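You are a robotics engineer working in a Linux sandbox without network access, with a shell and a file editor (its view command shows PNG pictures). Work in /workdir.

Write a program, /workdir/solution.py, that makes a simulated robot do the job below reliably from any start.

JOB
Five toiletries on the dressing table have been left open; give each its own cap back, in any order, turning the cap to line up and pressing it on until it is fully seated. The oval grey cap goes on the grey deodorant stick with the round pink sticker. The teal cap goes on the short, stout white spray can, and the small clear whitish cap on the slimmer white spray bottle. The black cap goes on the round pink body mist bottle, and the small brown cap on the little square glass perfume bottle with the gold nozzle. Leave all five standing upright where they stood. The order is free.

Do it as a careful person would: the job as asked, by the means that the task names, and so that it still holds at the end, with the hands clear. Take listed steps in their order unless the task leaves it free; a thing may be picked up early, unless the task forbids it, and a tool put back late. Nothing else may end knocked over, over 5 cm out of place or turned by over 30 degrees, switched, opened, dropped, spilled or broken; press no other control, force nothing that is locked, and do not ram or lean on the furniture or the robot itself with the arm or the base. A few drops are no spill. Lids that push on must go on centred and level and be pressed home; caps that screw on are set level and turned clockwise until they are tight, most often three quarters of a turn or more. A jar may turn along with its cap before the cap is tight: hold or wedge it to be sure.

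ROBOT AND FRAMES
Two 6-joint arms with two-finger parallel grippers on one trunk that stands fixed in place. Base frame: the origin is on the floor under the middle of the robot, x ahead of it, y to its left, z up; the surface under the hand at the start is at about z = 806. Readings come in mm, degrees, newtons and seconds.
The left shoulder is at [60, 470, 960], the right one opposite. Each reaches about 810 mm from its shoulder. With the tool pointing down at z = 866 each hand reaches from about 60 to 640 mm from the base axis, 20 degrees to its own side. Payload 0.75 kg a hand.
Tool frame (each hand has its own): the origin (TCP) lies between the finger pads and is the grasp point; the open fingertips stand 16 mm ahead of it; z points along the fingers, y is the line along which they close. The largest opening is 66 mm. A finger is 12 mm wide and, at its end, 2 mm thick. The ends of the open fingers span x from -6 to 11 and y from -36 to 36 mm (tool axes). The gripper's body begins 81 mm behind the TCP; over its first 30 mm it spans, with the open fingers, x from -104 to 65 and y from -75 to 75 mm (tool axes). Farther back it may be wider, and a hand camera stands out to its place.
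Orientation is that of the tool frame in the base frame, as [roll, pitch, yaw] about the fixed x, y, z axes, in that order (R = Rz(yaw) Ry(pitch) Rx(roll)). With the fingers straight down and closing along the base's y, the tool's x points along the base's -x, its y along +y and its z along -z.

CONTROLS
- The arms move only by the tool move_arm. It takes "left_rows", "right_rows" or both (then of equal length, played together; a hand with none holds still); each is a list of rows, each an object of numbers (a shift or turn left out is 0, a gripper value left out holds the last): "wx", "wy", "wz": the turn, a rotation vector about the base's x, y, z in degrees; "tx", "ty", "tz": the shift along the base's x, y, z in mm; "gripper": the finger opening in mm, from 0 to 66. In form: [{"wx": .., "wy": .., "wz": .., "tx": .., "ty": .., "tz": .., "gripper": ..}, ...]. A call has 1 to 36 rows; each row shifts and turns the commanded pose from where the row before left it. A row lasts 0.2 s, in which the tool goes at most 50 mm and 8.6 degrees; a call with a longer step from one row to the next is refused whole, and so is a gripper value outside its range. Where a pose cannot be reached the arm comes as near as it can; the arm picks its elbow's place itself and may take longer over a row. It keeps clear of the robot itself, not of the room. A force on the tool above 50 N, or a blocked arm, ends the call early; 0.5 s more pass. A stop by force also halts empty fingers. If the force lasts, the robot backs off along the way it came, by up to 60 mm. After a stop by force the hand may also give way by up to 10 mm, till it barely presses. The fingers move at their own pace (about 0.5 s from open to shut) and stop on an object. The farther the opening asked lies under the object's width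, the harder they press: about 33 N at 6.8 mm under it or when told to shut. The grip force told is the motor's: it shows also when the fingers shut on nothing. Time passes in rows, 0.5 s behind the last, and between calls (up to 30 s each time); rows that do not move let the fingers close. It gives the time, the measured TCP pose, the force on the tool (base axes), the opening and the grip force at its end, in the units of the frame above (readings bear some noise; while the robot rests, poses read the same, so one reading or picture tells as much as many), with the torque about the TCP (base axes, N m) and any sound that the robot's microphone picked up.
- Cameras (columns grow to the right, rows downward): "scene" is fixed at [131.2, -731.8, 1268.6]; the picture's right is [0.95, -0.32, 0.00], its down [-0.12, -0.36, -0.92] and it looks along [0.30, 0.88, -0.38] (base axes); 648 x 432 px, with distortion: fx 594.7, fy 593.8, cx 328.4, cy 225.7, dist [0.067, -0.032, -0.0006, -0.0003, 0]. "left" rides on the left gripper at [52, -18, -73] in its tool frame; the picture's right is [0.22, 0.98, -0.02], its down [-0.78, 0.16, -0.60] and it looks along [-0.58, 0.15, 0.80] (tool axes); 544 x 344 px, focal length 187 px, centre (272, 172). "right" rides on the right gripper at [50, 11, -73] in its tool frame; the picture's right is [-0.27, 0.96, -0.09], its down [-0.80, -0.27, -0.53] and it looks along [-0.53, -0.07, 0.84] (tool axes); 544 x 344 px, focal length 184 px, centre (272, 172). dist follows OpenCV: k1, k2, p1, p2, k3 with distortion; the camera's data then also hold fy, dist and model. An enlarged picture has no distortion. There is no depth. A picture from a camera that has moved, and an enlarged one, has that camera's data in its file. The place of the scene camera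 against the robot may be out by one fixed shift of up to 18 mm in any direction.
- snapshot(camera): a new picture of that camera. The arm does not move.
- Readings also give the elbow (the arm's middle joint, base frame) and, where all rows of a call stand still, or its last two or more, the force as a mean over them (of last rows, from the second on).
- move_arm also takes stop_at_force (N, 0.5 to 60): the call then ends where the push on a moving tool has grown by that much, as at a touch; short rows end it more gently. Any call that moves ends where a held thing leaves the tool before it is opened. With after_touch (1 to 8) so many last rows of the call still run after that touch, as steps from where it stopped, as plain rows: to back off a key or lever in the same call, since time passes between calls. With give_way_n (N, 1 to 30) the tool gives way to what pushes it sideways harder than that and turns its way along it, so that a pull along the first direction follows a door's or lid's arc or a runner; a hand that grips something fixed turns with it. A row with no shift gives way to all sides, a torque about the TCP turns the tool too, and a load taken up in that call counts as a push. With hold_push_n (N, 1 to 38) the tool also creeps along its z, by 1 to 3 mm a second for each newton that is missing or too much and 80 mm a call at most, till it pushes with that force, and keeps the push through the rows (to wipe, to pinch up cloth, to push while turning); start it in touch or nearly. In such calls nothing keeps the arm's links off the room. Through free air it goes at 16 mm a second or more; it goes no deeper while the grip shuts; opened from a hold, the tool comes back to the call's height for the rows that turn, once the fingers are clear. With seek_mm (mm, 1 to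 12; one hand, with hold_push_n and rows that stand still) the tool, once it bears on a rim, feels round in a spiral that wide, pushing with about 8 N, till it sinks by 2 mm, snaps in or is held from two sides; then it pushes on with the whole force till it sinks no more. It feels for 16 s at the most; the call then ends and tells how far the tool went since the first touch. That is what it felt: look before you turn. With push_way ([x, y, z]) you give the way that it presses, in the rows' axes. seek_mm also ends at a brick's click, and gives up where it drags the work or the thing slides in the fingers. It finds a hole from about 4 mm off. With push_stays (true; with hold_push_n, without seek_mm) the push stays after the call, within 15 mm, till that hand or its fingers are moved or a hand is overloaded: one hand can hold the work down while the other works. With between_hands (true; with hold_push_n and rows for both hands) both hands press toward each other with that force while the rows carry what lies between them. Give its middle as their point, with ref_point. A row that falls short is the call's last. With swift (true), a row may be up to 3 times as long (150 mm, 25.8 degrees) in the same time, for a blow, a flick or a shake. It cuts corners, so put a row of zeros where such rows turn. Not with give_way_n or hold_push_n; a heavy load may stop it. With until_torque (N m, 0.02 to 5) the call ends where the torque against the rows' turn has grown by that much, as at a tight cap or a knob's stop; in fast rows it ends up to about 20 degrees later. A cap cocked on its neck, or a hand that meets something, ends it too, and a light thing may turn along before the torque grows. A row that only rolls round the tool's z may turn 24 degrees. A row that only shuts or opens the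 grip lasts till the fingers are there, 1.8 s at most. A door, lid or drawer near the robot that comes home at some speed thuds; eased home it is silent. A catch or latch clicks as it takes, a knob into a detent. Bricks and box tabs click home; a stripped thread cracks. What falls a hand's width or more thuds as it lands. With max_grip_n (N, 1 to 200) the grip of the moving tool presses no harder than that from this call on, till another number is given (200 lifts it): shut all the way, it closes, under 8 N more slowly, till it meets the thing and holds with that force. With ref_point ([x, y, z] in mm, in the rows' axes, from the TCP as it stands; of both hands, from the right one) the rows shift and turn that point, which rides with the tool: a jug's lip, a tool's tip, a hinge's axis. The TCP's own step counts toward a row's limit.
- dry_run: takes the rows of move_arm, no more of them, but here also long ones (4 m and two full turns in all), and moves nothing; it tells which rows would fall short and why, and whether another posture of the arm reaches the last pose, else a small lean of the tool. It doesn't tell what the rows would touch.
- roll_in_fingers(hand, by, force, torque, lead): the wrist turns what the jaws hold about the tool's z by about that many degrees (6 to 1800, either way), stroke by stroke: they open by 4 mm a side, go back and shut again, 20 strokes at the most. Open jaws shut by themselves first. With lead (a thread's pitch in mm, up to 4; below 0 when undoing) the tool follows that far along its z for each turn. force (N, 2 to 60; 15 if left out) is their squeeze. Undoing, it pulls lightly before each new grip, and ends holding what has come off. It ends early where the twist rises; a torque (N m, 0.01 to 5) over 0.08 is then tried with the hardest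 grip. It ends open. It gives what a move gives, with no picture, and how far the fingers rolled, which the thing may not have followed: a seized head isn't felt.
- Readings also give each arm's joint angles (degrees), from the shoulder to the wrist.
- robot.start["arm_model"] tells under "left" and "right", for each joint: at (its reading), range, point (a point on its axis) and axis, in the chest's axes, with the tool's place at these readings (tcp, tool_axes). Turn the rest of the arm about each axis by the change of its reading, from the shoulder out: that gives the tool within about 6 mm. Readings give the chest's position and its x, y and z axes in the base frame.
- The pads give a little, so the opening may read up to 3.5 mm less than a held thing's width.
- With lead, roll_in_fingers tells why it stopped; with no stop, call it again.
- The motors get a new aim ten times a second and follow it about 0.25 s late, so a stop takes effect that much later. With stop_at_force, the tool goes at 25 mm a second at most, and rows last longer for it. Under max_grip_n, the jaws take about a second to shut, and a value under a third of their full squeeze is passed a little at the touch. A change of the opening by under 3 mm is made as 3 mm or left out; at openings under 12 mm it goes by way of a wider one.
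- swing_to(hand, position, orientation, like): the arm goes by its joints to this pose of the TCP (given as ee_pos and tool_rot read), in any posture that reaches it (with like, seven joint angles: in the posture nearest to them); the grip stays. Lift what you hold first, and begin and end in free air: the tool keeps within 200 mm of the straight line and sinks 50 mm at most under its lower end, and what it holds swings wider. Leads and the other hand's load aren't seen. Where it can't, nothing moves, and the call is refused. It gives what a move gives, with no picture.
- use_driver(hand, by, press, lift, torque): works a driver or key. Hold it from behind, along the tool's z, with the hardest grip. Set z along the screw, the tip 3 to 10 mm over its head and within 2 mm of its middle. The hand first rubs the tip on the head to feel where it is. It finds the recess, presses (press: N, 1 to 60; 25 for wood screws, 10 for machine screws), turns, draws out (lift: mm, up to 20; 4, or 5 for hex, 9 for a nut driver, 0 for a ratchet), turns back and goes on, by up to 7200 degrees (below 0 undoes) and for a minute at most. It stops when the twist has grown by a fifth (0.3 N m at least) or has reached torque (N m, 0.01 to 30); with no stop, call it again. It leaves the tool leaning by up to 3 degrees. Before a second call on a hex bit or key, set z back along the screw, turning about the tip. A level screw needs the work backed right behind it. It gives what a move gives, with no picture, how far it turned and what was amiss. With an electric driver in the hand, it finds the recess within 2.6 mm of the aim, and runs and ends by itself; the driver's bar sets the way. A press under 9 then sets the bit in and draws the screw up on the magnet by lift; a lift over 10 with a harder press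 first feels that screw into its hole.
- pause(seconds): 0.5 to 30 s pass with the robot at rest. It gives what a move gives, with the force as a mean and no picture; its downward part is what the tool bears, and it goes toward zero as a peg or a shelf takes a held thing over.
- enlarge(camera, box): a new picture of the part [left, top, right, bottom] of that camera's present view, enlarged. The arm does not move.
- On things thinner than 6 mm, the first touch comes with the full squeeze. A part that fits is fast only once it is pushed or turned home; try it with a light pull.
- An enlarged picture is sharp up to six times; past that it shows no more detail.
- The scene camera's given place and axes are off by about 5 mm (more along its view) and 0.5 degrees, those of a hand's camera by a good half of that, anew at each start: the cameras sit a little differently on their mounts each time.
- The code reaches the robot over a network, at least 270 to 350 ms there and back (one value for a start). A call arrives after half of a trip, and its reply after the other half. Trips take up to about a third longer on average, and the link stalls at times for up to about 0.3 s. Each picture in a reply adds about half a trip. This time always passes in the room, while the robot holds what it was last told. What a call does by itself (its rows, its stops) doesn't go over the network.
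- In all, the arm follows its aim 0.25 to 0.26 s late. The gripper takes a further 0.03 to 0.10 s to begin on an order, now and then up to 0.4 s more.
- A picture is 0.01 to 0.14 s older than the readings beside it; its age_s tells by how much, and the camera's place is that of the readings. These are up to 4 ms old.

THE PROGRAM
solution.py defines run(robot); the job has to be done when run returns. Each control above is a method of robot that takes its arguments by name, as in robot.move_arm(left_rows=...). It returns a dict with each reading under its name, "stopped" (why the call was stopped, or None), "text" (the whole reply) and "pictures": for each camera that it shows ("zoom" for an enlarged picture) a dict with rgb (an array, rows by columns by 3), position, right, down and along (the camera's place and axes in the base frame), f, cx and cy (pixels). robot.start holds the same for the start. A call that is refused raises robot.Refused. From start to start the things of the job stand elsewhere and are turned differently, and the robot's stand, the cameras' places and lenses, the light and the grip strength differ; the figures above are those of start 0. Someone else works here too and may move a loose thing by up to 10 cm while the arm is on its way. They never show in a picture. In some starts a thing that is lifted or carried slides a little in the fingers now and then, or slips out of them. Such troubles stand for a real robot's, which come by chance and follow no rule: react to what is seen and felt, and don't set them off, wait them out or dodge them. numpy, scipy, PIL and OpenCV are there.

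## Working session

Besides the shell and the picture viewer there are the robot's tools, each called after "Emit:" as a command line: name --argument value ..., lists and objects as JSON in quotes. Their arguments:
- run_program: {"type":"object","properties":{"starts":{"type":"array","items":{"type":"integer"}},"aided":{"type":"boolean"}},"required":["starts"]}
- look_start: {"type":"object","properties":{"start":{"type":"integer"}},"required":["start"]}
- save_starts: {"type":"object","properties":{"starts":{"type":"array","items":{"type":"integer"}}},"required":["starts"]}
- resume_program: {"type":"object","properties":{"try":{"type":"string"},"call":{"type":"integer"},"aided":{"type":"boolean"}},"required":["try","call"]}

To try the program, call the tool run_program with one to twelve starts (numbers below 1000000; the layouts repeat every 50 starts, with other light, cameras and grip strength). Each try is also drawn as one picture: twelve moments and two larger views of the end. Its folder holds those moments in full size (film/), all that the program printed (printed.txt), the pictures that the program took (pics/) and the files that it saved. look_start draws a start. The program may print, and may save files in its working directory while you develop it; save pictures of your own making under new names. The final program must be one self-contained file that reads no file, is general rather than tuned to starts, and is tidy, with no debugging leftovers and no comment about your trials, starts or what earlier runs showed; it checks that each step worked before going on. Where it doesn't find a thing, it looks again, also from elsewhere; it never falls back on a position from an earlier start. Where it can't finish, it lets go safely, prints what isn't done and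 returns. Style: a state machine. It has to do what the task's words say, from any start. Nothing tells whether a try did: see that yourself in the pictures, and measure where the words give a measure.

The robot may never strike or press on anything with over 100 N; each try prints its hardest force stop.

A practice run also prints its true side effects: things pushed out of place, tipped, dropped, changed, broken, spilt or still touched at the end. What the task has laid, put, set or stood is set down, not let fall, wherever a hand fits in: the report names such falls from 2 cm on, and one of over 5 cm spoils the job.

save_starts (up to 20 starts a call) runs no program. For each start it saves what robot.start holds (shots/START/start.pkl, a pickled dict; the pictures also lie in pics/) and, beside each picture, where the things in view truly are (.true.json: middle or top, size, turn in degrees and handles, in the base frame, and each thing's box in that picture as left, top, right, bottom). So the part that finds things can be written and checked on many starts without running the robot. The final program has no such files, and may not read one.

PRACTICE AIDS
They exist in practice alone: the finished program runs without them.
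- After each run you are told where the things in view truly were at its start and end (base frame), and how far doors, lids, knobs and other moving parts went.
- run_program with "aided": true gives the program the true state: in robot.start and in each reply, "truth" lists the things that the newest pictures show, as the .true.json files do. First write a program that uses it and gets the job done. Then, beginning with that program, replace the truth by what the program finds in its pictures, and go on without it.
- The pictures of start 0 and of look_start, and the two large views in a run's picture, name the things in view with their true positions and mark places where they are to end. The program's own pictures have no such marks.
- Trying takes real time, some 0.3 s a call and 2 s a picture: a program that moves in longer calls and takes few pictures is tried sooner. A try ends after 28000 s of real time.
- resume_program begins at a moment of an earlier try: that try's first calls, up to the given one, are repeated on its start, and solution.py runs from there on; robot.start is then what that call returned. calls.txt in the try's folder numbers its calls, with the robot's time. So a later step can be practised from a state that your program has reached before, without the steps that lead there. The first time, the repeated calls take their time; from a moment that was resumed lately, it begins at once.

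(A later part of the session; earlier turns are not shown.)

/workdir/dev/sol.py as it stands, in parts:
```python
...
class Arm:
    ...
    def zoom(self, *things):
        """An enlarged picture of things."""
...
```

Emit:
run_program --starts '[45,46,47,48,49,3036,3039,3041,3035,3014]'

```text
start 45: the program ran to its end; ended at 791 s after 420 calls; force stops 0; side effects: none; picture: runs/043_start45/film.png
truly, at the start (base frame, mm): deodorant stick middle [345.0, 322.0, 828.0], turned -169.0 degrees; dry shampoo can middle [409.0, 57.0, 823.0], turned 101.0 degrees; small face mist middle [411.0, -64.0, 825.0], turned 89.0 degrees; pink body mist middle [537.0, -190.0, 827.0], turned 7.0 degrees; square perfume bottle middle [439.0, -246.0, 814.0], turned -136.0 degrees; dry shampoo can spray button middle [409.0, 57.0, 876.0], slid to -0.0 (shut 0.0, open 4.0); dry shampoo can cap middle [348.0, 81.0, 797.0], turned -95.0 degrees; deodorant stick cap middle [337.0, 188.0, 796.0], turned -51.0 degrees; small face mist spray button middle [411.0, -64.0, 880.0], slid to -0.0 (shut 0.0, open 4.0); small face mist cap middle [338.0, -16.0, 793.0], turned -32.0 degrees; square perfume bottle spray button middle [439.0, -246.0, 858.0], slid to -0.0 (shut 0.0, open 4.0); lilac liner brush middle [565.0, 231.0, 883.0], turned -170.0 degrees; round perfume bottle cap middle [609.0, 209.0, 991.0], turned -90.0 degrees; green mousse can cap middle [617.0, 77.0, 995.0], turned -104.0 degrees; pink body mist cap middle [354.0, -126.0, 795.0], turned -35.0 degrees; round perfume bottle middle [609.0, 209.0, 931.0], turned -90.0 degrees
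truly, at the end (base frame, mm): deodorant stick middle [346.0, 321.0, 828.0], turned -169.0 degrees; dry shampoo can middle [409.0, 57.0, 823.0], turned 100.0 degrees; small face mist middle [411.0, -64.0, 825.0], turned 89.0 degrees; pink body mist middle [537.0, -190.0, 827.0], turned 7.0 degrees; square perfume bottle middle [440.0, -246.0, 814.0], turned -136.0 degrees; deodorant stick cap middle [346.0, 321.0, 870.0], turned 12.0 degrees; square perfume bottle cap middle [440.0, -246.0, 856.0], turned -56.0 degrees; speaker power button middle [459.0, 422.0, 820.0], slid to -0.0 (shut 0.0, open 2.0); speaker play button middle [463.0, 393.0, 820.0], slid to -0.0 (shut 0.0, open 2.0); portable radio speaker middle [486.0, 411.0, 798.0], turned -82.0 degrees; small face mist cap middle [411.0, -64.0, 877.0], turned -11.0 degrees; pink body mist cap middle [537.0, -190.0, 883.0], turned -22.0 degrees; charging cable plug middle [348.0, -539.0, 783.0], turned 108.0 degrees; travel atomiser cap middle [612.0, 326.0, 960.0], turned -84.0 degrees; no smoking sign middle [424.0, -499.0, 779.0], turned -91.0 degrees; travel atomiser middle [612.0, 326.0, 917.0], turned -84.0 degrees
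truly, parts that move: dry shampoo can spray button slides from 0 (shut) to 4 (open) mm: -0 at the start, -0 to -0 on the way, -0 at the end; small face mist spray button slides from 0 (shut) to 4 (open) mm: -0 at the start, -0 to -0 on the way, -0 at the end; square perfume bottle spray button slides from 0 (shut) to 4 (open) mm: -0 at the start, -0 to -0 on the way, -0 at the end; speaker play button slides from 0 (shut) to 2 (open) mm: -0 at the start, -0 to -0 on the way, -0 at the end; speaker power button slides from 0 (shut) to 2 (open) mm: -0 at the start, -0 to -0 on the way, -0 at the end; pink body mist spray button slides from 0 (shut) to 4 (open) mm: -0 at the start, -0 to -0 on the way, -0 at the end; drop-shaped perfume bottle spray button slides from 0 (shut) to 4 (open) mm: -0 at the start, -0 to -0 on the way, -0 at the end; deodorant spray button slides from 0 (shut) to 3 (open) mm: -0 at the start, -0 to -0 on the way, -0 at the end
5 of 5 caps have snapped home.

start 46: the program ran to its end; ended at 778 s after 434 calls; force stops 0; side effects: none; picture: runs/043_start46/film.png
truly, at the start (base frame, mm): deodorant stick middle [506.0, 238.0, 787.0], turned -43.0 degrees; dry shampoo can middle [584.0, 191.0, 780.0], turned -44.0 degrees; small face mist middle [512.0, -113.0, 785.0], turned -108.0 degrees; pink body mist middle [477.0, -227.0, 786.0], turned -3.0 degrees; square perfume bottle middle [415.0, -268.0, 777.0], turned 175.0 degrees; pink body mist spray button middle [477.0, -227.0, 841.0], slid to -0.0 (shut 0.0, open 4.0); square perfume bottle spray button middle [415.0, -268.0, 821.0], slid to -0.0 (shut 0.0, open 4.0); small face mist spray button middle [512.0, -113.0, 837.0], slid to -0.0 (shut 0.0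, open 4.0); square perfume bottle cap middle [342.0, -178.0, 755.0], turned -49.0 degrees; pink body mist cap middle [371.0, -96.0, 757.0], turned -126.0 degrees; dry shampoo can cap middle [391.0, 105.0, 757.0], turned -84.0 degrees; deodorant stick cap middle [395.0, 209.0, 757.0], turned -95.0 degrees; small face mist cap middle [374.0, 28.0, 755.0], turned -73.0 degrees; setting spray cap middle [598.0, -312.0, 940.0], turned -164.0 degrees; roll-on cap middle [591.0, -157.0, 817.0], turned -154.0 degrees; dry shampoo can spray button middle [584.0, 191.0, 828.0], slid to -0.0 (shut 0.0, open 4.0)
truly, at the end (base frame, mm): deodorant stick middle [505.0, 239.0, 787.0], turned -43.0 degrees; dry shampoo can middle [582.0, 192.0, 780.0], turned -44.0 degrees; small face mist middle [513.0, -113.0, 785.0], turned -108.0 degrees; pink body mist middle [478.0, -227.0, 786.0], turned -3.0 degrees; square perfume bottle middle [414.0, -268.0, 777.0], turned 175.0 degrees; square perfume bottle cap middle [414.0, -268.0, 820.0], turned -66.0 degrees; pink body mist cap middle [478.0, -227.0, 840.0], turned -174.0 degrees; charging cable plug middle [309.0, -463.0, 745.0], turned 98.0 degrees; no smoking sign middle [386.0, -437.0, 741.0], turned -100.0 degrees; white charging cable middle [350.0, -477.0, 745.0]; mascara cap middle [529.0, -404.0, 809.0], turned -145.0 degrees; no entry sign middle [403.0, -472.0, 743.0], turned -102.0 degrees; charging cable plug middle [360.0, -514.0, 746.0], turned -108.0 degrees; setting spray cap middle [598.0, -312.0, 940.0], turned -164.0 degrees; deodorant stick cap middle [505.0, 239.0, 827.0], turned -43.0 degrees; cotton pad jar lid middle [499.0, -548.0, 894.0], turned -95.0 degrees
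truly, parts that move: pink body mist spray button slides from 0 (shut) to 4 (open) mm: -0 at the start, -0 to -0 on the way, -0 at the end; square perfume bottle spray button slides from 0 (shut) to 4 (open) mm: -0 at the start, -0 to -0 on the way, -0 at the end; small face mist spray button slides from 0 (shut) to 4 (open) mm: -0 at the start, -0 to -0 on the way, -0 at the end; dry shampoo can spray button slides from 0 (shut) to 4 (open) mm: -0 at the start, -0 to -0 on the way, -0 at the end; drop-shaped perfume bottle spray button slides from 0 (shut) to 4 (open) mm: -0 at the start, -0 to -0 on the way, -0 at the end; speaker play button slides from 0 (shut) to 1 (open) mm: -0 at the start, -0 to -0 on the way, -0 at the end; curler handle turns from 0 (shut) to 15 (open) degrees: -0 at the start, -0 to -0 on the way, -0 at the end; speaker power button slides from 0 (shut) to 1 (open) mm: -0 at the start, -0 to -0 on the way, -0 at the end
5 of 5 caps have snapped home.

start 47: the program ran to its end; ended at 805 s after 458 calls; force stops 0; side effects: none; picture: runs/043_start47/film.png
truly, at the start (base frame, mm): deodorant stick middle [399.0, 434.0, 854.0], turned -3.0 degrees; dry shampoo can middle [459.0, 180.0, 847.0], turned -107.0 degrees; small face mist middle [538.0, 157.0, 852.0], turned 87.0 degrees; pink body mist middle [526.0, 6.0, 855.0], turned 37.0 degrees; square perfume bottle middle [458.0, -89.0, 841.0], turned -48.0 degrees; square perfume bottle spray button middle [458.0, -89.0, 887.0], slid to -0.0 (shut 0.0, open 4.0); pink body mist cap middle [361.0, -24.0, 821.0], turned -130.0 degrees; pink body mist spray button middle [526.0, 6.0, 916.0], slid to -0.0 (shut 0.0, open 4.0); square perfume bottle cap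 middle [354.0, -125.0, 818.0], turned -85.0 degrees; small face mist cap middle [338.0, 103.0, 819.0], turned -139.0 degrees; dry shampoo can spray button middle [459.0, 180.0, 901.0], slid to -0.0 (shut 0.0, open 4.0); small face mist spray button middle [538.0, 157.0, 911.0], slid to -0.0 (shut 0.0, open 4.0); dry shampoo can cap middle [328.0, 198.0, 821.0], turned -87.0 degrees; roll-on cap middle [630.0, -45.0, 893.0], turned -167.0 degrees; deodorant stick cap middle [330.0, 296.0, 821.0], turned -53.0 degrees; roll-on deodorant middle [630.0, -45.0, 853.0], turned -167.0 degrees
truly, at the end (base frame, mm): deodorant stick middle [400.0, 434.0, 854.0], turned -3.0 degrees; dry shampoo can middle [457.0, 181.0, 847.0], turned -107.0 degrees; small face mist middle [538.0, 157.0, 852.0], turned 87.0 degrees; pink body mist middle [526.0, 6.0, 855.0], turned 37.0 degrees; square perfume bottle middle [459.0, -90.0, 841.0], turned -48.0 degrees; deodorant stick cap middle [400.0, 434.0, 897.0], turned -2.0 degrees; charging cable plug middle [367.0, -444.0, 808.0], turned 113.0 degrees; no smoking sign middle [445.0, -399.0, 804.0], turned -90.0 degrees; white charging cable middle [411.0, -464.0, 807.0]; lilac liner brush middle [570.0, 364.0, 912.0], turned -169.0 degrees; portable radio speaker middle [482.0, 548.0, 824.0], turned -81.0 degrees; dry shampoo can cap middle [457.0, 181.0, 902.0], turned -78.0 degrees; charging cable plug middle [433.0, -488.0, 809.0], turned -97.0 degrees; no entry sign middle [471.0, -433.0, 805.0], turned -92.0 degrees; square perfume bottle cap middle [459.0, -90.0, 885.0], turned -104.0 degrees; travel atomiser cap middle [615.0, 464.0, 993.0], turned -82.0 degrees
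truly, parts that move: square perfume bottle spray button slides from 0 (shut) to 4 (open) mm: -0 at the start, -0 to -0 on the way, -0 at the end; pink body mist spray button slides from 0 (shut) to 4 (open) mm: -0 at the start, -0 to -0 on the way, -0 at the end; dry shampoo can spray button slides from 0 (shut) to 4 (open) mm: -0 at the start, -0 to -0 on the way, -0 at the end; small face mist spray button slides from 0 (shut) to 4 (open) mm: -0 at the start, -0 to -0 on the way, -0 at the end; curler handle turns from 0 (shut) to 15 (open) degrees: -0 at the start, -0 to -0 on the way, -0 at the end; drop-shaped perfume bottle spray button slides from 0 (shut) to 4 (open) mm: -0 at the start, -0 to -0 on the way, -0 at the end; speaker play button slides from 0 (shut) to 2 (open) mm: -0 at the start, -0 to -0 on the way, -0 at the end; speaker power button slides from 0 (shut) to 2 (open) mm: -0 at the start, -0 to -0 on the way, -0 at the end
5 of 5 caps have snapped home.

start 48: the program ran to its end; ended at 1025 s after 546 calls; force stops 0; side effects: none; picture: runs/043_start48/film.png
truly, at the start (base frame, mm): deodorant stick middle [442.0, 305.0, 835.0], turned 139.0 degrees; dry shampoo can middle [518.0, 30.0, 828.0], turned -110.0 degrees; small face mist middle [470.0, -135.0, 831.0], turned -151.0 degrees; pink body mist middle [433.0, -71.0, 832.0], turned -86.0 degrees; square perfume bottle middle [467.0, -273.0, 823.0], turned 102.0 degrees; pink body mist spray button middle [433.0, -71.0, 888.0], slid to -0.0 (shut 0.0, open 4.0); small face mist spray button middle [470.0, -135.0, 884.0], slid to -0.0 (shut 0.0, open 4.0); dry shampoo can cap middle [381.0, 76.0, 803.0], turned -46.0 degrees; pink body mist cap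 middle [353.0, -147.0, 802.0], turned -46.0 degrees; deodorant stick cap middle [389.0, 185.0, 803.0], turned -129.0 degrees; dry shampoo can spray button middle [518.0, 30.0, 881.0], slid to -0.0 (shut 0.0, open 4.0); square perfume bottle cap middle [332.0, -242.0, 801.0], turned -52.0 degrees; square perfume bottle spray button middle [467.0, -273.0, 870.0], slid to -0.0 (shut 0.0, open 4.0); small face mist cap middle [372.0, -34.0, 800.0], turned -129.0 degrees; green mousse can cap middle [642.0, 26.0, 996.0], turned -134.0 degrees; roll-on cap middle [589.0, -213.0, 871.0], turned -179.0 degrees
truly, at the end (base frame, mm): deodorant stick middle [443.0, 305.0, 835.0], turned 139.0 degrees; dry shampoo can middle [516.0, 30.0, 828.0], turned -110.0 degrees; small face mist middle [470.0, -135.0, 831.0], turned -151.0 degrees; pink body mist middle [434.0, -68.0, 832.0], turned -87.0 degrees; square perfume bottle middle [471.0, -269.0, 823.0], turned 102.0 degrees; deodorant stick cap middle [443.0, 305.0, 877.0], turned -40.0 degrees; square perfume bottle cap middle [471.0, -269.0, 869.0], turned -85.0 degrees; small face mist cap middle [470.0, -135.0, 881.0], turned -78.0 degrees; no smoking sign middle [371.0, -508.0, 786.0], turned -100.0 degrees; charging cable plug middle [289.0, -537.0, 790.0], turned 102.0 degrees; mascara cap middle [522.0, -474.0, 864.0], turned -145.0 degrees; pink body mist cap middle [434.0, -68.0, 888.0], turned -17.0 degrees; setting spray cap middle [604.0, -380.0, 1006.0], turned -138.0 degrees; white charging cable middle [334.0, -563.0, 789.0]; no entry sign middle [389.0, -545.0, 788.0], turned -102.0 degrees; setting spray middle [604.0, -380.0, 942.0], turned -138.0 degrees
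truly, parts that move: pink body mist spray button slides from 0 (shut) to 4 (open) mm: -0 at the start, -0 to -0 on the way, -0 at the end; small face mist spray button slides from 0 (shut) to 4 (open) mm: -0 at the start, -0 to -0 on the way, -0 at the end; dry shampoo can spray button slides from 0 (shut) to 4 (open) mm: -0 at the start, -0 to -0 on the way, -0 at the end; square perfume bottle spray button slides from 0 (shut) to 4 (open) mm: -0 at the start, -0 to 0.6 on the way, -0 at the end; speaker play button slides from 0 (shut) to 2 (open) mm: -0 at the start, -0 to -0 on the way, -0 at the end; speaker power button slides from 0 (shut) to 2 (open) mm: -0 at the start, -0 to -0 on the way, -0 at the end; drop-shaped perfume bottle spray button slides from 0 (shut) to 4 (open) mm: -0 at the start, -0 to -0 on the way, -0 at the end; lotion pump slides from 0 (shut) to 9 (open) mm: -0 at the start, -0 to -0 on the way, -0 at the end
Trouble: the hand is held up over the perfume bottle.
5 of 5 caps have snapped home.

start 49: the program ran to its end; ended at 755 s after 432 calls; force stops 0; side effects: none; picture: runs/043_start49/film.png
truly, at the start (base frame, mm): deodorant stick middle [440.0, 272.0, 862.0], turned -138.0 degrees; dry shampoo can middle [426.0, 130.0, 856.0], turned -123.0 degrees; small face mist middle [391.0, 194.0, 859.0], turned 31.0 degrees; pink body mist middle [475.0, -20.0, 861.0], turned 92.0 degrees; square perfume bottle middle [463.0, -158.0, 851.0], turned -54.0 degrees; small face mist spray button middle [391.0, 194.0, 915.0], slid to -0.0 (shut 0.0, open 4.0); dry shampoo can spray button middle [426.0, 130.0, 910.0], slid to -0.0 (shut 0.0, open 4.0); dry shampoo can cap middle [326.0, 171.0, 830.0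], turned -90.0 degrees; deodorant stick cap middle [325.0, 278.0, 830.0], turned -36.0 degrees; pink body mist cap middle [343.0, -38.0, 829.0], turned -145.0 degrees; pink body mist spray button middle [475.0, -20.0, 919.0], slid to -0.0 (shut 0.0, open 4.0); square perfume bottle cap middle [342.0, -123.0, 828.0], turned -97.0 degrees; green mousse can cap middle [612.0, 181.0, 1028.0], turned -100.0 degrees; small face mist cap middle [339.0, 68.0, 827.0], turned -43.0 degrees; square perfume bottle spray button middle [463.0, -158.0, 900.0], slid to -0.0 (shut 0.0, open 4.0); round perfume bottle cap middle [606.0, 324.0, 1040.0], turned -77.0 degrees
truly, at the end (base frame, mm): deodorant stick middle [439.0, 273.0, 862.0], turned -138.0 degrees; dry shampoo can middle [428.0, 128.0, 856.0], turned -123.0 degrees; small face mist middle [392.0, 193.0, 859.0], turned 31.0 degrees; pink body mist middle [475.0, -20.0, 861.0], turned 92.0 degrees; square perfume bottle middle [464.0, -157.0, 851.0], turned -54.0 degrees; deodorant stick cap middle [439.0, 273.0, 905.0], turned 44.0 degrees; charging cable plug middle [357.0, -446.0, 817.0], turned 110.0 degrees; small face mist cap middle [392.0, 193.0, 911.0], turned -60.0 degrees; square perfume bottle cap middle [464.0, -157.0, 898.0], turned -107.0 degrees; no smoking sign middle [434.0, -403.0, 813.0], turned -90.0 degrees; white charging cable middle [398.0, -463.0, 816.0]; portable radio speaker middle [482.0, 519.0, 833.0], turned -81.0 degrees; lilac liner brush middle [565.0, 338.0, 921.0], turned -169.0 degrees; no entry sign middle [458.0, -437.0, 814.0], turned -92.0 degrees; charging cable plug middle [421.0, -490.0, 818.0], turned -98.0 degrees; travel atomiser cap middle [611.0, 435.0, 1006.0],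 turned -83.0 degrees
truly, parts that move: small face mist spray button slides from 0 (shut) to 4 (open) mm: -0 at the start, -0 to -0 on the way, -0 at the end; dry shampoo can spray button slides from 0 (shut) to 4 (open) mm: -0 at the start, -0 to -0 on the way, -0 at the end; pink body mist spray button slides from 0 (shut) to 4 (open) mm: -0 at the start, -0 to -0 on the way, -0 at the end; square perfume bottle spray button slides from 0 (shut) to 4 (open) mm: -0 at the start, -0 to -0 on the way, -0 at the end; curler handle turns from 0 (shut) to 15 (open) degrees: -0 at the start, -0 to -0 on the way, -0 at the end; speaker play button slides from 0 (shut) to 2 (open) mm: -0 at the start, -0 to -0 on the way, -0 at the end; drop-shaped perfume bottle spray button slides from 0 (shut) to 4 (open) mm: -0 at the start, -0 to -0 on the way, -0 at the end; deodorant spray button slides from 0 (shut) to 3 (open) mm: -0 at the start, -0 to -0 on the way, -0 at the end
5 of 5 caps have snapped home.

start 3036: the program ran to its end; ended at 830 s after 464 calls; force stops 0; side effects: none; picture: runs/043_start3036/film.png
truly, at the start (base frame, mm): deodorant stick middle [444.0, 107.0, 861.0], turned 39.0 degrees; dry shampoo can middle [510.0, 141.0, 856.0], turned 101.0 degrees; small face mist middle [544.0, -18.0, 858.0], turned -89.0 degrees; pink body mist middle [523.0, -241.0, 860.0], turned -124.0 degrees; square perfume bottle middle [529.0, -173.0, 849.0], turned 174.0 degrees; square perfume bottle cap middle [353.0, -182.0, 826.0], turned -47.0 degrees; pink body mist cap middle [362.0, -78.0, 828.0], turned -139.0 degrees; pink body mist spray button middle [523.0, -241.0, 919.0], slid to -0.0 (shut 0.0, open 4.0); square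 perfume bottle spray button middle [529.0, -173.0, 896.0], slid to -0.0 (shut 0.0, open 4.0); small face mist cap middle [347.0, 8.0, 826.0], turned -100.0 degrees; dry shampoo can cap middle [354.0, 122.0, 829.0], turned -27.0 degrees; small face mist spray button middle [544.0, -18.0, 915.0], slid to -0.0 (shut 0.0, open 4.0); deodorant stick cap middle [339.0, 233.0, 828.0], turned -87.0 degrees; dry shampoo can spray button middle [510.0, 141.0, 909.0], slid to -0.0 (shut 0.0, open 4.0); roll-on cap middle [612.0, -134.0, 895.0], turned -64.0 degrees; roll-on deodorant middle [612.0, -134.0, 858.0], turned -64.0 degrees
truly, at the end (base frame, mm): deodorant stick middle [444.0, 107.0, 861.0], turned 39.0 degrees; dry shampoo can middle [509.0, 141.0, 856.0], turned 102.0 degrees; small face mist middle [544.0, -18.0, 858.0], turned -89.0 degrees; pink body mist middle [523.0, -241.0, 860.0], turned -124.0 degrees; square perfume bottle middle [531.0, -175.0, 849.0], turned 174.0 degrees; speaker play button middle [481.0, 452.0, 855.0], slid to -0.0 (shut 0.0, open 2.0); speaker power button middle [477.0, 482.0, 855.0], slid to -0.0 (shut 0.0, open 2.0); pink body mist cap middle [523.0, -241.0, 918.0], turned -105.0 degrees; portable radio speaker middle [505.0, 471.0, 832.0], turned -83.0 degrees; charging cable plug middle [355.0, -516.0, 815.0], turned 107.0 degrees; no smoking sign middle [435.0, -474.0, 812.0], turned -92.0 degrees; square perfume bottle cap middle [531.0, -175.0, 895.0], turned -43.0 degrees; white charging cable middle [397.0, -530.0, 815.0]; travel atomiser cap middle [635.0, 382.0, 1002.0], turned -84.0 degrees; mascara cap middle [586.0, -414.0, 885.0], turned -137.0 degrees; lilac liner brush middle [586.0, 283.0, 920.0], turned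 -171.0 degrees
truly, parts that move: pink body mist spray button slides from 0 (shut) to 4 (open) mm: -0 at the start, -0 to -0 on the way, -0 at the end; square perfume bottle spray button slides from 0 (shut) to 4 (open) mm: -0 at the start, -0 to -0 on the way, -0 at the end; small face mist spray button slides from 0 (shut) to 4 (open) mm: -0 at the start, -0 to -0 on the way, -0 at the end; dry shampoo can spray button slides from 0 (shut) to 4 (open) mm: -0 at the start, -0 to -0 on the way, -0 at the end; speaker play button slides from 0 (shut) to 2 (open) mm: -0 at the start, -0 to -0 on the way, -0 at the end; drop-shaped perfume bottle spray button slides from 0 (shut) to 4 (open) mm: -0 at the start, -0 to -0 on the way, -0 at the end; speaker power button slides from 0 (shut) to 2 (open) mm: -0 at the start, -0 to -0 on the way, -0 at the end; wide table drawer slides from 0 (shut) to 301 (open) mm: -0 at the start, -0 to -0 on the way, -0 at the end
5 of 5 caps have snapped home.

start 3039: the program ran to its end; ended at 844 s after 466 calls; force stops 0; side effects: none; picture: runs/043_start3039/film.png
truly, at the start (base frame, mm): deodorant stick middle [521.0, 305.0, 752.0], turned -26.0 degrees; dry shampoo can middle [553.0, 92.0, 747.0], turned 93.0 degrees; small face mist middle [507.0, -15.0, 749.0], turned 100.0 degrees; pink body mist middle [467.0, -123.0, 751.0], turned -82.0 degrees; square perfume bottle middle [527.0, -158.0, 742.0], turned 48.0 degrees; pink body mist spray button middle [467.0, -123.0, 801.0], slid to -0.0 (shut 0.0, open 4.0); square perfume bottle cap middle [352.0, -161.0, 722.0], turned -133.0 degrees; pink body mist cap middle [354.0, -59.0, 723.0], turned -99.0 degrees; small face mist spray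 button middle [507.0, -15.0, 797.0], slid to -0.0 (shut 0.0, open 4.0); square perfume bottle spray button middle [527.0, -158.0, 784.0], slid to -0.0 (shut 0.0, open 4.0); small face mist cap middle [358.0, 44.0, 722.0], turned -125.0 degrees; setting spray cap middle [598.0, -272.0, 913.0], turned -136.0 degrees; roll-on cap middle [587.0, -128.0, 787.0], turned -108.0 degrees; powder jar lid middle [610.0, -212.0, 823.0], turned -146.0 degrees; setting spray middle [598.0, -272.0, 852.0], turned -136.0 degrees; powder jar middle [610.0, -212.0, 811.0], turned -146.0 degrees
truly, at the end (base frame, mm): deodorant stick middle [522.0, 304.0, 752.0], turned -26.0 degrees; dry shampoo can middle [552.0, 93.0, 747.0], turned 93.0 degrees; small face mist middle [507.0, -15.0, 749.0], turned 100.0 degrees; pink body mist middle [468.0, -122.0, 751.0], turned -82.0 degrees; square perfume bottle middle [527.0, -158.0, 742.0], turned 48.0 degrees; charging cable plug middle [320.0, -424.0, 712.0], turned 102.0 degrees; no smoking sign middle [392.0, -396.0, 709.0], turned -98.0 degrees; white charging cable middle [354.0, -444.0, 712.0]; mascara cap middle [528.0, -359.0, 780.0], turned -143.0 degrees; charging cable plug middle [371.0, -470.0, 714.0], turned -106.0 degrees; no entry sign middle [410.0, -428.0, 711.0], turned -100.0 degrees; cotton pad jar lid middle [504.0, -498.0, 855.0], turned -93.0 degrees; pink body mist cap middle [468.0, -122.0, 800.0], turned -117.0 degrees; deodorant stick cap middle [522.0, 304.0, 789.0], turned -27.0 degrees; setting spray cap middle [598.0, -272.0, 913.0], turned -136.0 degrees; cotton pad middle [504.0, -498.0, 811.0]
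truly, parts that move: pink body mist spray button slides from 0 (shut) to 4 (open) mm: -0 at the start, -0 to -0 on the way, -0 at the end; small face mist spray button slides from 0 (shut) to 4 (open) mm: -0 at the start, -0 to -0 on the way, -0 at the end; square perfume bottle spray button slides from 0 (shut) to 4 (open) mm: -0 at the start, -0 to -0 on the way, -0 at the end; curler handle turns from 0 (shut) to 15 (open) degrees: -0 at the start, -0 to -0 on the way, -0 at the end; drop-shaped perfume bottle spray button slides from 0 (shut) to 4 (open) mm: -0 at the start, -0 to -0 on the way, -0 at the end; dry shampoo can spray button slides from 0 (shut) to 4 (open) mm: -0 at the start, -0 to -0 on the way, -0 at the end; speaker play button slides from 0 (shut) to 1 (open) mm: -0 at the start, -0 to -0 on the way, -0 at the end; speaker power button slides from 0 (shut) to 1 (open) mm: -0 at the start, -0 to -0 on the way, -0 at the end
5 of 5 caps have snapped home.

start 3041: the program ran to its end; ended at 1173 s after 644 calls; force stops 1, the hardest at 50 N; side effects: none; picture: runs/043_start3041/film.png
truly, at the start (base frame, mm): deodorant stick middle [458.0, 353.0, 802.0], turned -155.0 degrees; dry shampoo can middle [540.0, 54.0, 798.0], turned -2.0 degrees; small face mist middle [447.0, 173.0, 800.0], turned 72.0 degrees; pink body mist middle [481.0, -71.0, 801.0], turned 57.0 degrees; square perfume bottle middle [435.0, -225.0, 791.0], turned 116.0 degrees; small face mist spray button middle [447.0, 173.0, 853.0], slid to -0.0 (shut 0.0, open 4.0); pink body mist spray button middle [481.0, -71.0, 857.0], slid to -0.0 (shut 0.0, open 4.0); square perfume bottle cap middle [326.0, -125.0, 769.0], turned -36.0 degrees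; pink body mist cap middle [350.0, -40.0, 771.0], turned -105.0 degrees; square perfume bottle spray button middle [435.0, -225.0, 837.0], slid to -0.0 (shut 0.0, open 4.0); dry shampoo can cap middle [373.0, 168.0, 772.0], turned -102.0 degrees; deodorant stick cap middle [371.0, 252.0, 771.0], turned -66.0 degrees; green mousse can cap middle [622.0, 116.0, 965.0], turned -138.0 degrees; small face mist cap middle [363.0, 70.0, 769.0], turned -122.0 degrees; round perfume bottle cap middle [633.0, 240.0, 969.0], turned -98.0 degrees; dry shampoo can spray button middle [540.0, 54.0, 850.0], slid to -0.0 (shut 0.0, open 4.0)
truly, at the end (base frame, mm): deodorant stick middle [459.0, 353.0, 802.0], turned -155.0 degrees; dry shampoo can middle [539.0, 54.0, 798.0], turned -2.0 degrees; small face mist middle [447.0, 173.0, 800.0], turned 72.0 degrees; pink body mist middle [478.0, -71.0, 801.0], turned 57.0 degrees; square perfume bottle middle [435.0, -225.0, 791.0], turned 116.0 degrees; square perfume bottle cap middle [435.0, -225.0, 836.0], turned -32.0 degrees; deodorant stick cap middle [459.0, 353.0, 843.0], turned 26.0 degrees; charging cable plug middle [307.0, -407.0, 759.0], turned 100.0 degrees; white charging cable middle [349.0, -417.0, 759.0]; no smoking sign middle [381.0, -379.0, 755.0], turned -99.0 degrees; charging cable plug middle [358.0, -455.0, 760.0], turned -106.0 degrees; no entry sign middle [399.0, -413.0, 757.0], turned -101.0 degrees; mascara cap middle [519.0, -344.0, 826.0], turned -144.0 degrees; cotton pad jar lid middle [494.0, -485.0, 913.0], turned -94.0 degrees; cotton pad middle [494.0, -485.0, 865.0]; silver mascara middle [519.0, -344.0, 797.0], turned -144.0 degrees
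truly, parts that move: small face mist spray button slides from 0 (shut) to 4 (open) mm: -0 at the start, -0 to -0 on the way, -0 at the end; pink body mist spray button slides from 0 (shut) to 4 (open) mm: -0 at the start, -0 to -0 on the way, -0 at the end; square perfume bottle spray button slides from 0 (shut) to 4 (open) mm: -0 at the start, -0 to -0 on the way, -0 at the end; dry shampoo can spray button slides from 0 (shut) to 4 (open) mm: -0 at the start, -0 to -0 on the way, -0 at the end; curler handle turns from 0 (shut) to 15 (open) degrees: -0 at the start, -0 to -0 on the way, -0 at the end; peach perfume bottle spray button slides from 0 (shut) to 4 (open) mm: -0 at the start, -0 to -0 on the way, -0 at the end; drop-shaped perfume bottle spray button slides from 0 (shut) to 4 (open) mm: -0 at the start, -0 to -0 on the way, -0 at the end; deodorant spray button slides from 0 (shut) to 3 (open) mm: -0 at the start, -0 to -0 on the way, -0 at the end
Trouble: the left arm was stopped: stopped in row 3 (left hand): the force on the tool passed its limit at 50 N (the readings are from after the stop); the commanded pose is now the measured one.
5 of 5 caps have snapped home.

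start 3035: the program ran to its end; ended at 802 s after 453 calls; force stops 0; side effects: none; picture: runs/043_start3035/film.png
truly, at the start (base frame, mm): deodorant stick middle [398.0, 325.0, 738.0], turned -164.0 degrees; dry shampoo can middle [503.0, 191.0, 733.0], turned 111.0 degrees; small face mist middle [477.0, 70.0, 738.0], turned 159.0 degrees; pink body mist middle [462.0, -69.0, 740.0], turned -81.0 degrees; square perfume bottle middle [424.0, -197.0, 728.0], turned -76.0 degrees; pink body mist spray button middle [462.0, -69.0, 793.0], slid to -0.0 (shut 0.0, open 4.0); square perfume bottle spray button middle [424.0, -197.0, 768.0], slid to -0.0 (shut 0.0, open 4.0); dry shampoo can spray button middle [503.0, 191.0, 778.0], slid to -0.0 (shut 0.0, open 4.0); round perfume bottle cap middle [633.0, 244.0, 886.0], turned -92.0 degrees; square perfume bottle cap middle [376.0, -139.0, 709.0], turned -109.0 degrees; small face mist spray button middle [477.0, 70.0, 789.0], slid to -0.0 (shut 0.0, open 4.0); green mousse can cap middle [637.0, 126.0, 878.0], turned -106.0 degrees; lilac liner brush middle [595.0, 265.0, 789.0], turned -172.0 degrees; pink body mist cap middle [401.0, -58.0, 711.0], turned -136.0 degrees; deodorant stick cap middle [381.0, 221.0, 711.0], turned -148.0 degrees; drop-shaped perfume bottle spray button middle [651.0, 300.0, 867.0], slid to -0.0 (shut 0.0, open 4.0)
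truly, at the end (base frame, mm): deodorant stick middle [397.0, 326.0, 738.0], turned -165.0 degrees; dry shampoo can middle [503.0, 191.0, 733.0], turned 111.0 degrees; small face mist middle [477.0, 70.0, 738.0], turned 159.0 degrees; pink body mist middle [462.0, -69.0, 740.0], turned -81.0 degrees; square perfume bottle middle [425.0, -196.0, 728.0], turned -76.0 degrees; deodorant stick cap middle [397.0, 326.0, 773.0], turned -165.0 degrees; square perfume bottle cap middle [425.0, -196.0, 766.0], turned -42.0 degrees; charging cable plug middle [379.0, -413.0, 700.0], turned 107.0 degrees; white charging cable middle [414.0, -430.0, 699.0]; no smoking sign middle [448.0, -379.0, 697.0], turned -93.0 degrees; charging cable plug middle [433.0, -454.0, 701.0], turned -101.0 degrees; no entry sign middle [468.0, -410.0, 698.0], turned -95.0 degrees; portable radio speaker middle [530.0, 427.0, 714.0], turned -84.0 degrees; mascara cap middle [578.0, -332.0, 759.0], turned -138.0 degrees; cotton pad jar lid middle [567.0, -470.0, 841.0], turned -88.0 degrees; pink body mist cap middle [462.0, -69.0, 792.0], turned -98.0 degrees
truly, parts that move: pink body mist spray button slides from 0 (shut) to 4 (open) mm: -0 at the start, -0 to -0 on the way, -0 at the end; square perfume bottle spray button slides from 0 (shut) to 4 (open) mm: -0 at the start, -0 to -0 on the way, -0 at the end; dry shampoo can spray button slides from 0 (shut) to 4 (open) mm: -0 at the start, -0 to -0 on the way, -0 at the end; small face mist spray button slides from 0 (shut) to 4 (open) mm: -0 at the start, -0 to -0 on the way, -0 at the end; drop-shaped perfume bottle spray button slides from 0 (shut) to 4 (open) mm: -0 at the start, -0 to -0 on the way, -0 at the end; deodorant spray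 button slides from 0 (shut) to 3 (open) mm: -0 at the start, -0 to -0 on the way, -0 at the end; curler handle turns from 0 (shut) to 15 (open) degrees: -0 at the start, -0 to -0 on the way, -0 at the end; speaker play button slides from 0 (shut) to 1 (open) mm: -0 at the start, -0 to -0 on the way, -0 at the end
5 of 5 caps have snapped home.

start 3014: the program ran to its end; ended at 1095 s after 615 calls; force stops 0; side effects: none; picture: runs/043_start3014/film.png
truly, at the start (base frame, mm): deodorant stick middle [496.0, 194.0, 747.0], turned -67.0 degrees; dry shampoo can middle [451.0, 8.0, 743.0], turned -108.0 degrees; small face mist middle [491.0, -67.0, 745.0], turned -113.0 degrees; pink body mist middle [520.0, -131.0, 747.0], turned -138.0 degrees; square perfume bottle middle [404.0, -187.0, 736.0], turned -137.0 degrees; dry shampoo can spray button middle [451.0, 8.0, 792.0], slid to -0.0 (shut 0.0, open 4.0); dry shampoo can cap middle [381.0, 113.0, 720.0], turned -132.0 degrees; square perfume bottle spray button middle [404.0, -187.0, 776.0], slid to -0.0 (shut 0.0, open 4.0); small face mist cap middle [373.0, 30.0, 717.0], turned -64.0 degrees; small face mist spray button middle [491.0, -67.0, 794.0], slid to -0.0 (shut 0.0, open 4.0); green mousse can cap middle [635.0, 86.0, 900.0], turned -68.0 degrees; deodorant stick cap middle [391.0, 220.0, 719.0], turned -94.0 degrees; pink body mist cap middle [370.0, -72.0, 718.0], turned -71.0 degrees; pink body mist spray button middle [520.0, -131.0, 798.0], slid to -0.0 (shut 0.0, open 4.0); round perfume bottle cap middle [648.0, 210.0, 898.0], turned -98.0 degrees; setting spray cap middle [601.0, -285.0, 912.0], turned -87.0 degrees
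truly, at the end (base frame, mm): deodorant stick middle [495.0, 193.0, 747.0], turned -67.0 degrees; dry shampoo can middle [451.0, 8.0, 743.0], turned -108.0 degrees; small face mist middle [491.0, -67.0, 745.0], turned -113.0 degrees; pink body mist middle [520.0, -131.0, 747.0], turned -138.0 degrees; square perfume bottle middle [409.0, -181.0, 736.0], turned -137.0 degrees; square perfume bottle cap middle [409.0, -181.0, 775.0], turned -72.0 degrees; charging cable plug middle [321.0, -432.0, 707.0], turned 100.0 degrees; white charging cable middle [361.0, -441.0, 707.0]; no smoking sign middle [395.0, -405.0, 704.0], turned -99.0 degrees; mascara cap middle [532.0, -371.0, 777.0], turned -144.0 degrees; charging cable plug middle [371.0, -480.0, 709.0], turned -107.0 degrees; no entry sign middle [412.0, -438.0, 705.0], turned -101.0 degrees; cotton pad jar lid middle [506.0, -510.0, 851.0], turned -94.0 degrees; setting spray cap middle [601.0, -285.0, 912.0], turned -87.0 degrees; cotton pad middle [506.0, -510.0, 807.0]; silver mascara middle [532.0, -371.0, 747.0], turned -144.0 degrees
truly, parts that move: dry shampoo can spray button slides from 0 (shut) to 4 (open) mm: -0 at the start, -0 to -0 on the way, -0 at the end; square perfume bottle spray button slides from 0 (shut) to 4 (open) mm: -0 at the start, -0 to -0 on the way, -0 at the end; small face mist spray button slides from 0 (shut) to 4 (open) mm: -0 at the start, -0 to -0 on the way, -0 at the end; pink body mist spray button slides from 0 (shut) to 4 (open) mm: -0 at the start, -0 to -0 on the way, -0 at the end; drop-shaped perfume bottle spray button slides from 0 (shut) to 4 (open) mm: -0 at the start, -0 to -0 on the way, -0 at the end; curler handle turns from 0 (shut) to 15 (open)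 degrees: -0 at the start, -0 to -0 on the way, -0 at the end; deodorant spray button slides from 0 (shut) to 3 (open) mm: -0 at the start, -0 to -0 on the way, -0 at the end; speaker play button slides from 0 (shut) to 1 (open) mm: -0 at the start, -0 to -0 on the way, -0 at the end
Trouble: the brown cap has not settled on its bottle.
5 of 5 caps have snapped home.
```

```bash
cd /workdir/dev; ls ../runs/043_start45/film | tail -4; ls ../runs/043_start45/pics | tail -4; python3 - <<'E'
import cv2,glob,numpy as np
ims=[]
for s in [45,46,47,48,49,3036,3039,3041,3035,3014]:
    f=sorted(glob.glob(f'../runs/043_start{s}/film/*.png'));im=cv2.imread(f[-1]);
    cv2.putText(im,str(s),(5,im.shape[0]-280),0,.7,(0,255,255),2);ims.append(im[-310:,:380])
print(f,im.shape)
cv2.imwrite('m.png',np.vstack([np.hstack(ims[:5]),np.hstack(ims[5:])]))
E
```

```text
08_395s.png
09_497s.png
10_648s.png
11_791s.png
447_zoom.json
447_zoom.png
465_zoom.json
465_zoom.png
['../runs/043_start3014/film/00_0s.png', '../runs/043_start3014/film/01_40s.png', '../runs/043_start3014/film/02_85s.png', '../runs/043_start3014/film/03_109s.png', '../runs/043_start3014/film/04_196s.png', '../runs/043_start3014/film/05_273s.png', '../runs/043_start3014/film/06_381s.png', '../runs/043_start3014/film/07_525s.png', '../runs/043_start3014/film/08_720s.png', '../runs/043_start3014/film/09_843s.png', '../runs/043_start3014/film/10_985s.png', '../runs/043_start3014/film/11_1095s.png'] (400, 640, 3)
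```

View /workdir/dev/m.png

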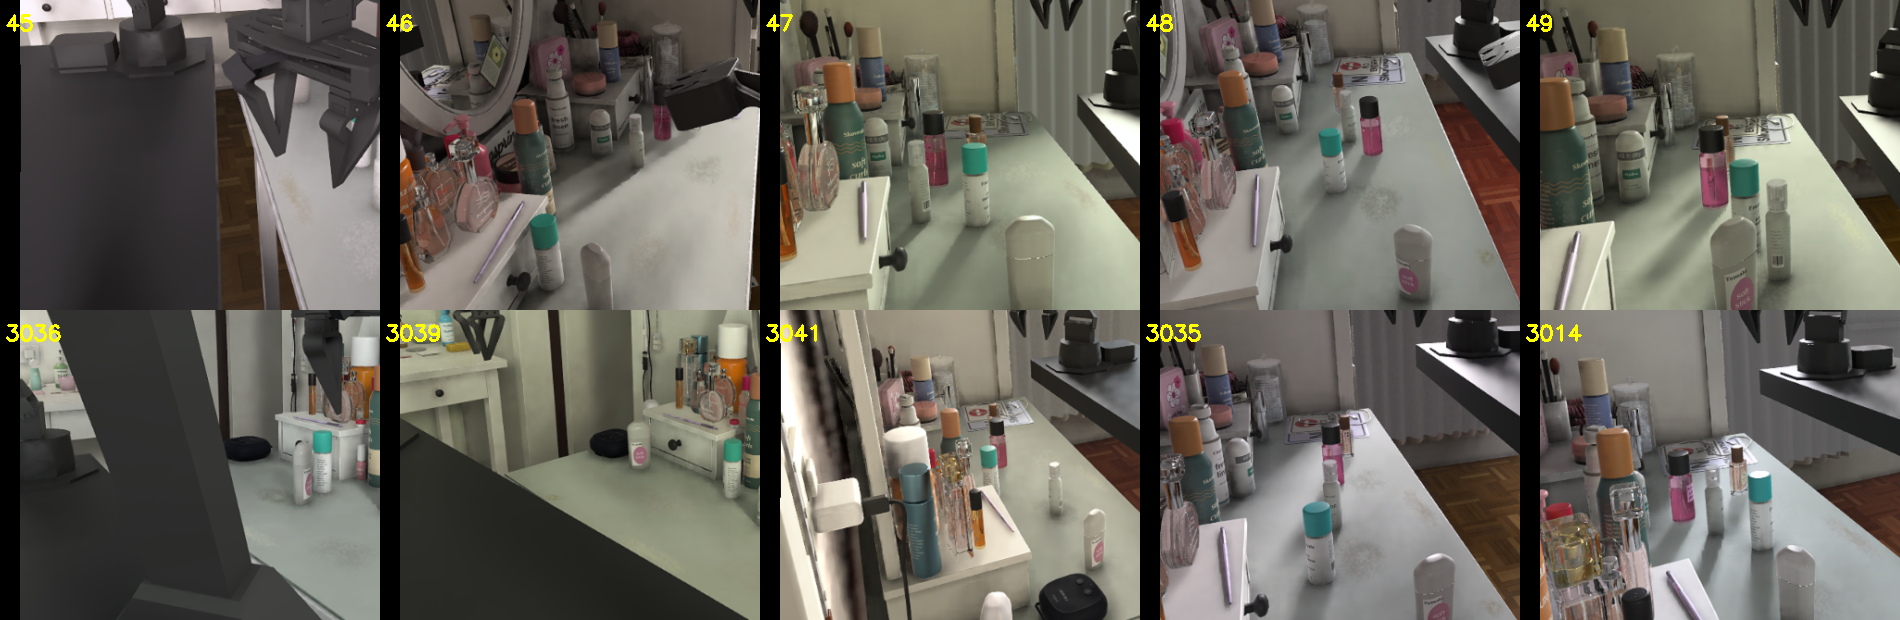

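```bash
cd /workdir/dev && python3 - <<'E'
import cv2,glob,numpy as np
ims=[cv2.imread(sorted(glob.glob(f'../runs/043_start{s}/film/*.png'))[-1]) for s in [45,46,3036,3039]]
cv2.imwrite('m.png',np.vstack([np.hstack(ims[:2]),np.hstack(ims[2:])]))
E
grep -n -i "stop\|force" ../runs/043_start3041/calls.txt | head; awk '{print $1,$4}' ../runs/043_start3041/calls.txt | awk '$2=="snapshot" && $1>75{print $1; exit}'; python3 - <<'E'
L=[l.split() for l in open('/workdir/runs/043_start3041/calls.txt')]
print(''.join((f'[{l[0]}]' if int(l[0])%50==0 else '')+l[3][0] for l in L if l[0].isdigit()))
E
```

```text
242
msmsmsmsmsmsmsmsmsmsmsmsmsmsmsmsmsmsmsmsmsmsmsmsm[50]smsmsmsmsmsmsmsmsmsmsmsmmemememememememememememmem[100]ememmmmmmmemmmmmmmmmmmmmmmmemmmmmmmmmmmmmmemememem[150]emememmememememmemememmmmmmemmmmmmmmmmmmmmememmmmm[200]mmemmmmmmmmmmmmmmemmmmmmmmmmmmmmmmmmmmmmmmsmsmsmsm[250]smsmsmsmsmsmsmsmsmsmsmsmsmsmmememememememememememe[300]mmemememmmmmmmmmemmmmmmmmmmmmmmmmmemmmmmmmmmmmmmmm[350]memmemememememememememememmemememmmmmmmemmmmmmmmmm[400]mmmmemmmmmmmmmmmmmmemmemememememememememememmememe[450]mmmmmmmemmmmmmmmmmmmmmmemmmmmmmmmmmmmmmmemmemememe[500]memememememememmmmsmsmsmsmsmsmsmsmsmsmsmsmsmsmsmsm[550]smsmmmmmmmmmmmmmmmmmmmmmmmmememememememmememememme[600]mememmmmmmmmemmmmmmmmmmmmmmmemmmmmmmmmmmmmmem
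```

View /workdir/dev/m.png

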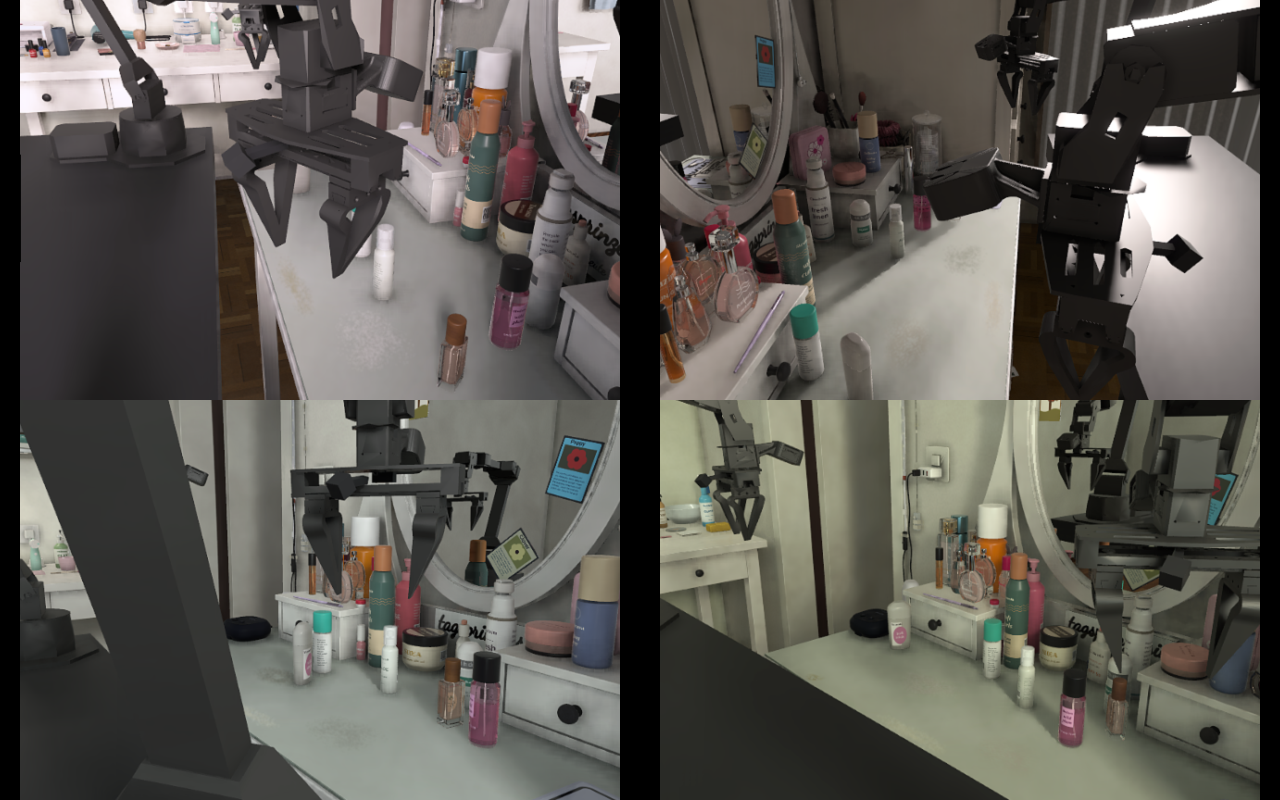

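```bash
cd /workdir/dev && python3 - <<'E'
import glob,cv2,numpy as np
def pics(run):
    L=[l.split() for l in open(f'/workdir/runs/{run}/calls.txt')]
    C=[int(l[0]) for l in L if l[0].isdigit() and l[3]=='enlarge'];F=sorted(glob.glob(f'/workdir/runs/{run}/pics/*zoom.png'));print(len(C),len(F));return dict(zip(C,F))
P=pics('043_start3041')
cv2.imwrite('m.png',np.hstack([cv2.imread(P[k]) for k in (202,217,499)]))
for r in ('48','3014'):
    L=[l.split() for l in open(f'/workdir/runs/043_start{r}/calls.txt')]
    print(''.join((f'[{l[0]}]' if int(l[0])%50==0 else '')+l[3][0] for l in L[330:] if l[0].isdigit()))
E
```

```text
113 113
mmmmmmmmmmmemememmm[350]mmmmmemmmsmsmsmsmsmsmsmsmsmsmsmsmsmsmsmsmsmsmmmmmm[400]mmmmmmmmmmmmemememememememememememmemememmmmmemmmm[450]mmmmmmmmmmmmmemmmmmmmmmmmmmmemememememememmemememe[500]mmemememmmmmmemmmmmmmmmmmmmmmemmmmmmmmmmmmmmmem
memmmememmmmmmmmeme[350]memmmmmmmemememmmmmmmmemmmmmmmmmmmmmmmmmemmmmmmmmm[400]mmmemmemememememememememememmemememmmmemememmmmmmm[450]mmmmmemmmmmmmmmmmmmmmmmmmmmmemmmmmmmmmmmmmmmemmeme[500]memememememememememmemememmmmmmemmmmmmmmmmmmmmmmme[550]mmmsmsmsmsmsmsmsmsmsmsmsmsmsmsmsmsmsmsmmememememem[600]emmmmmmmmmmmmmem
```

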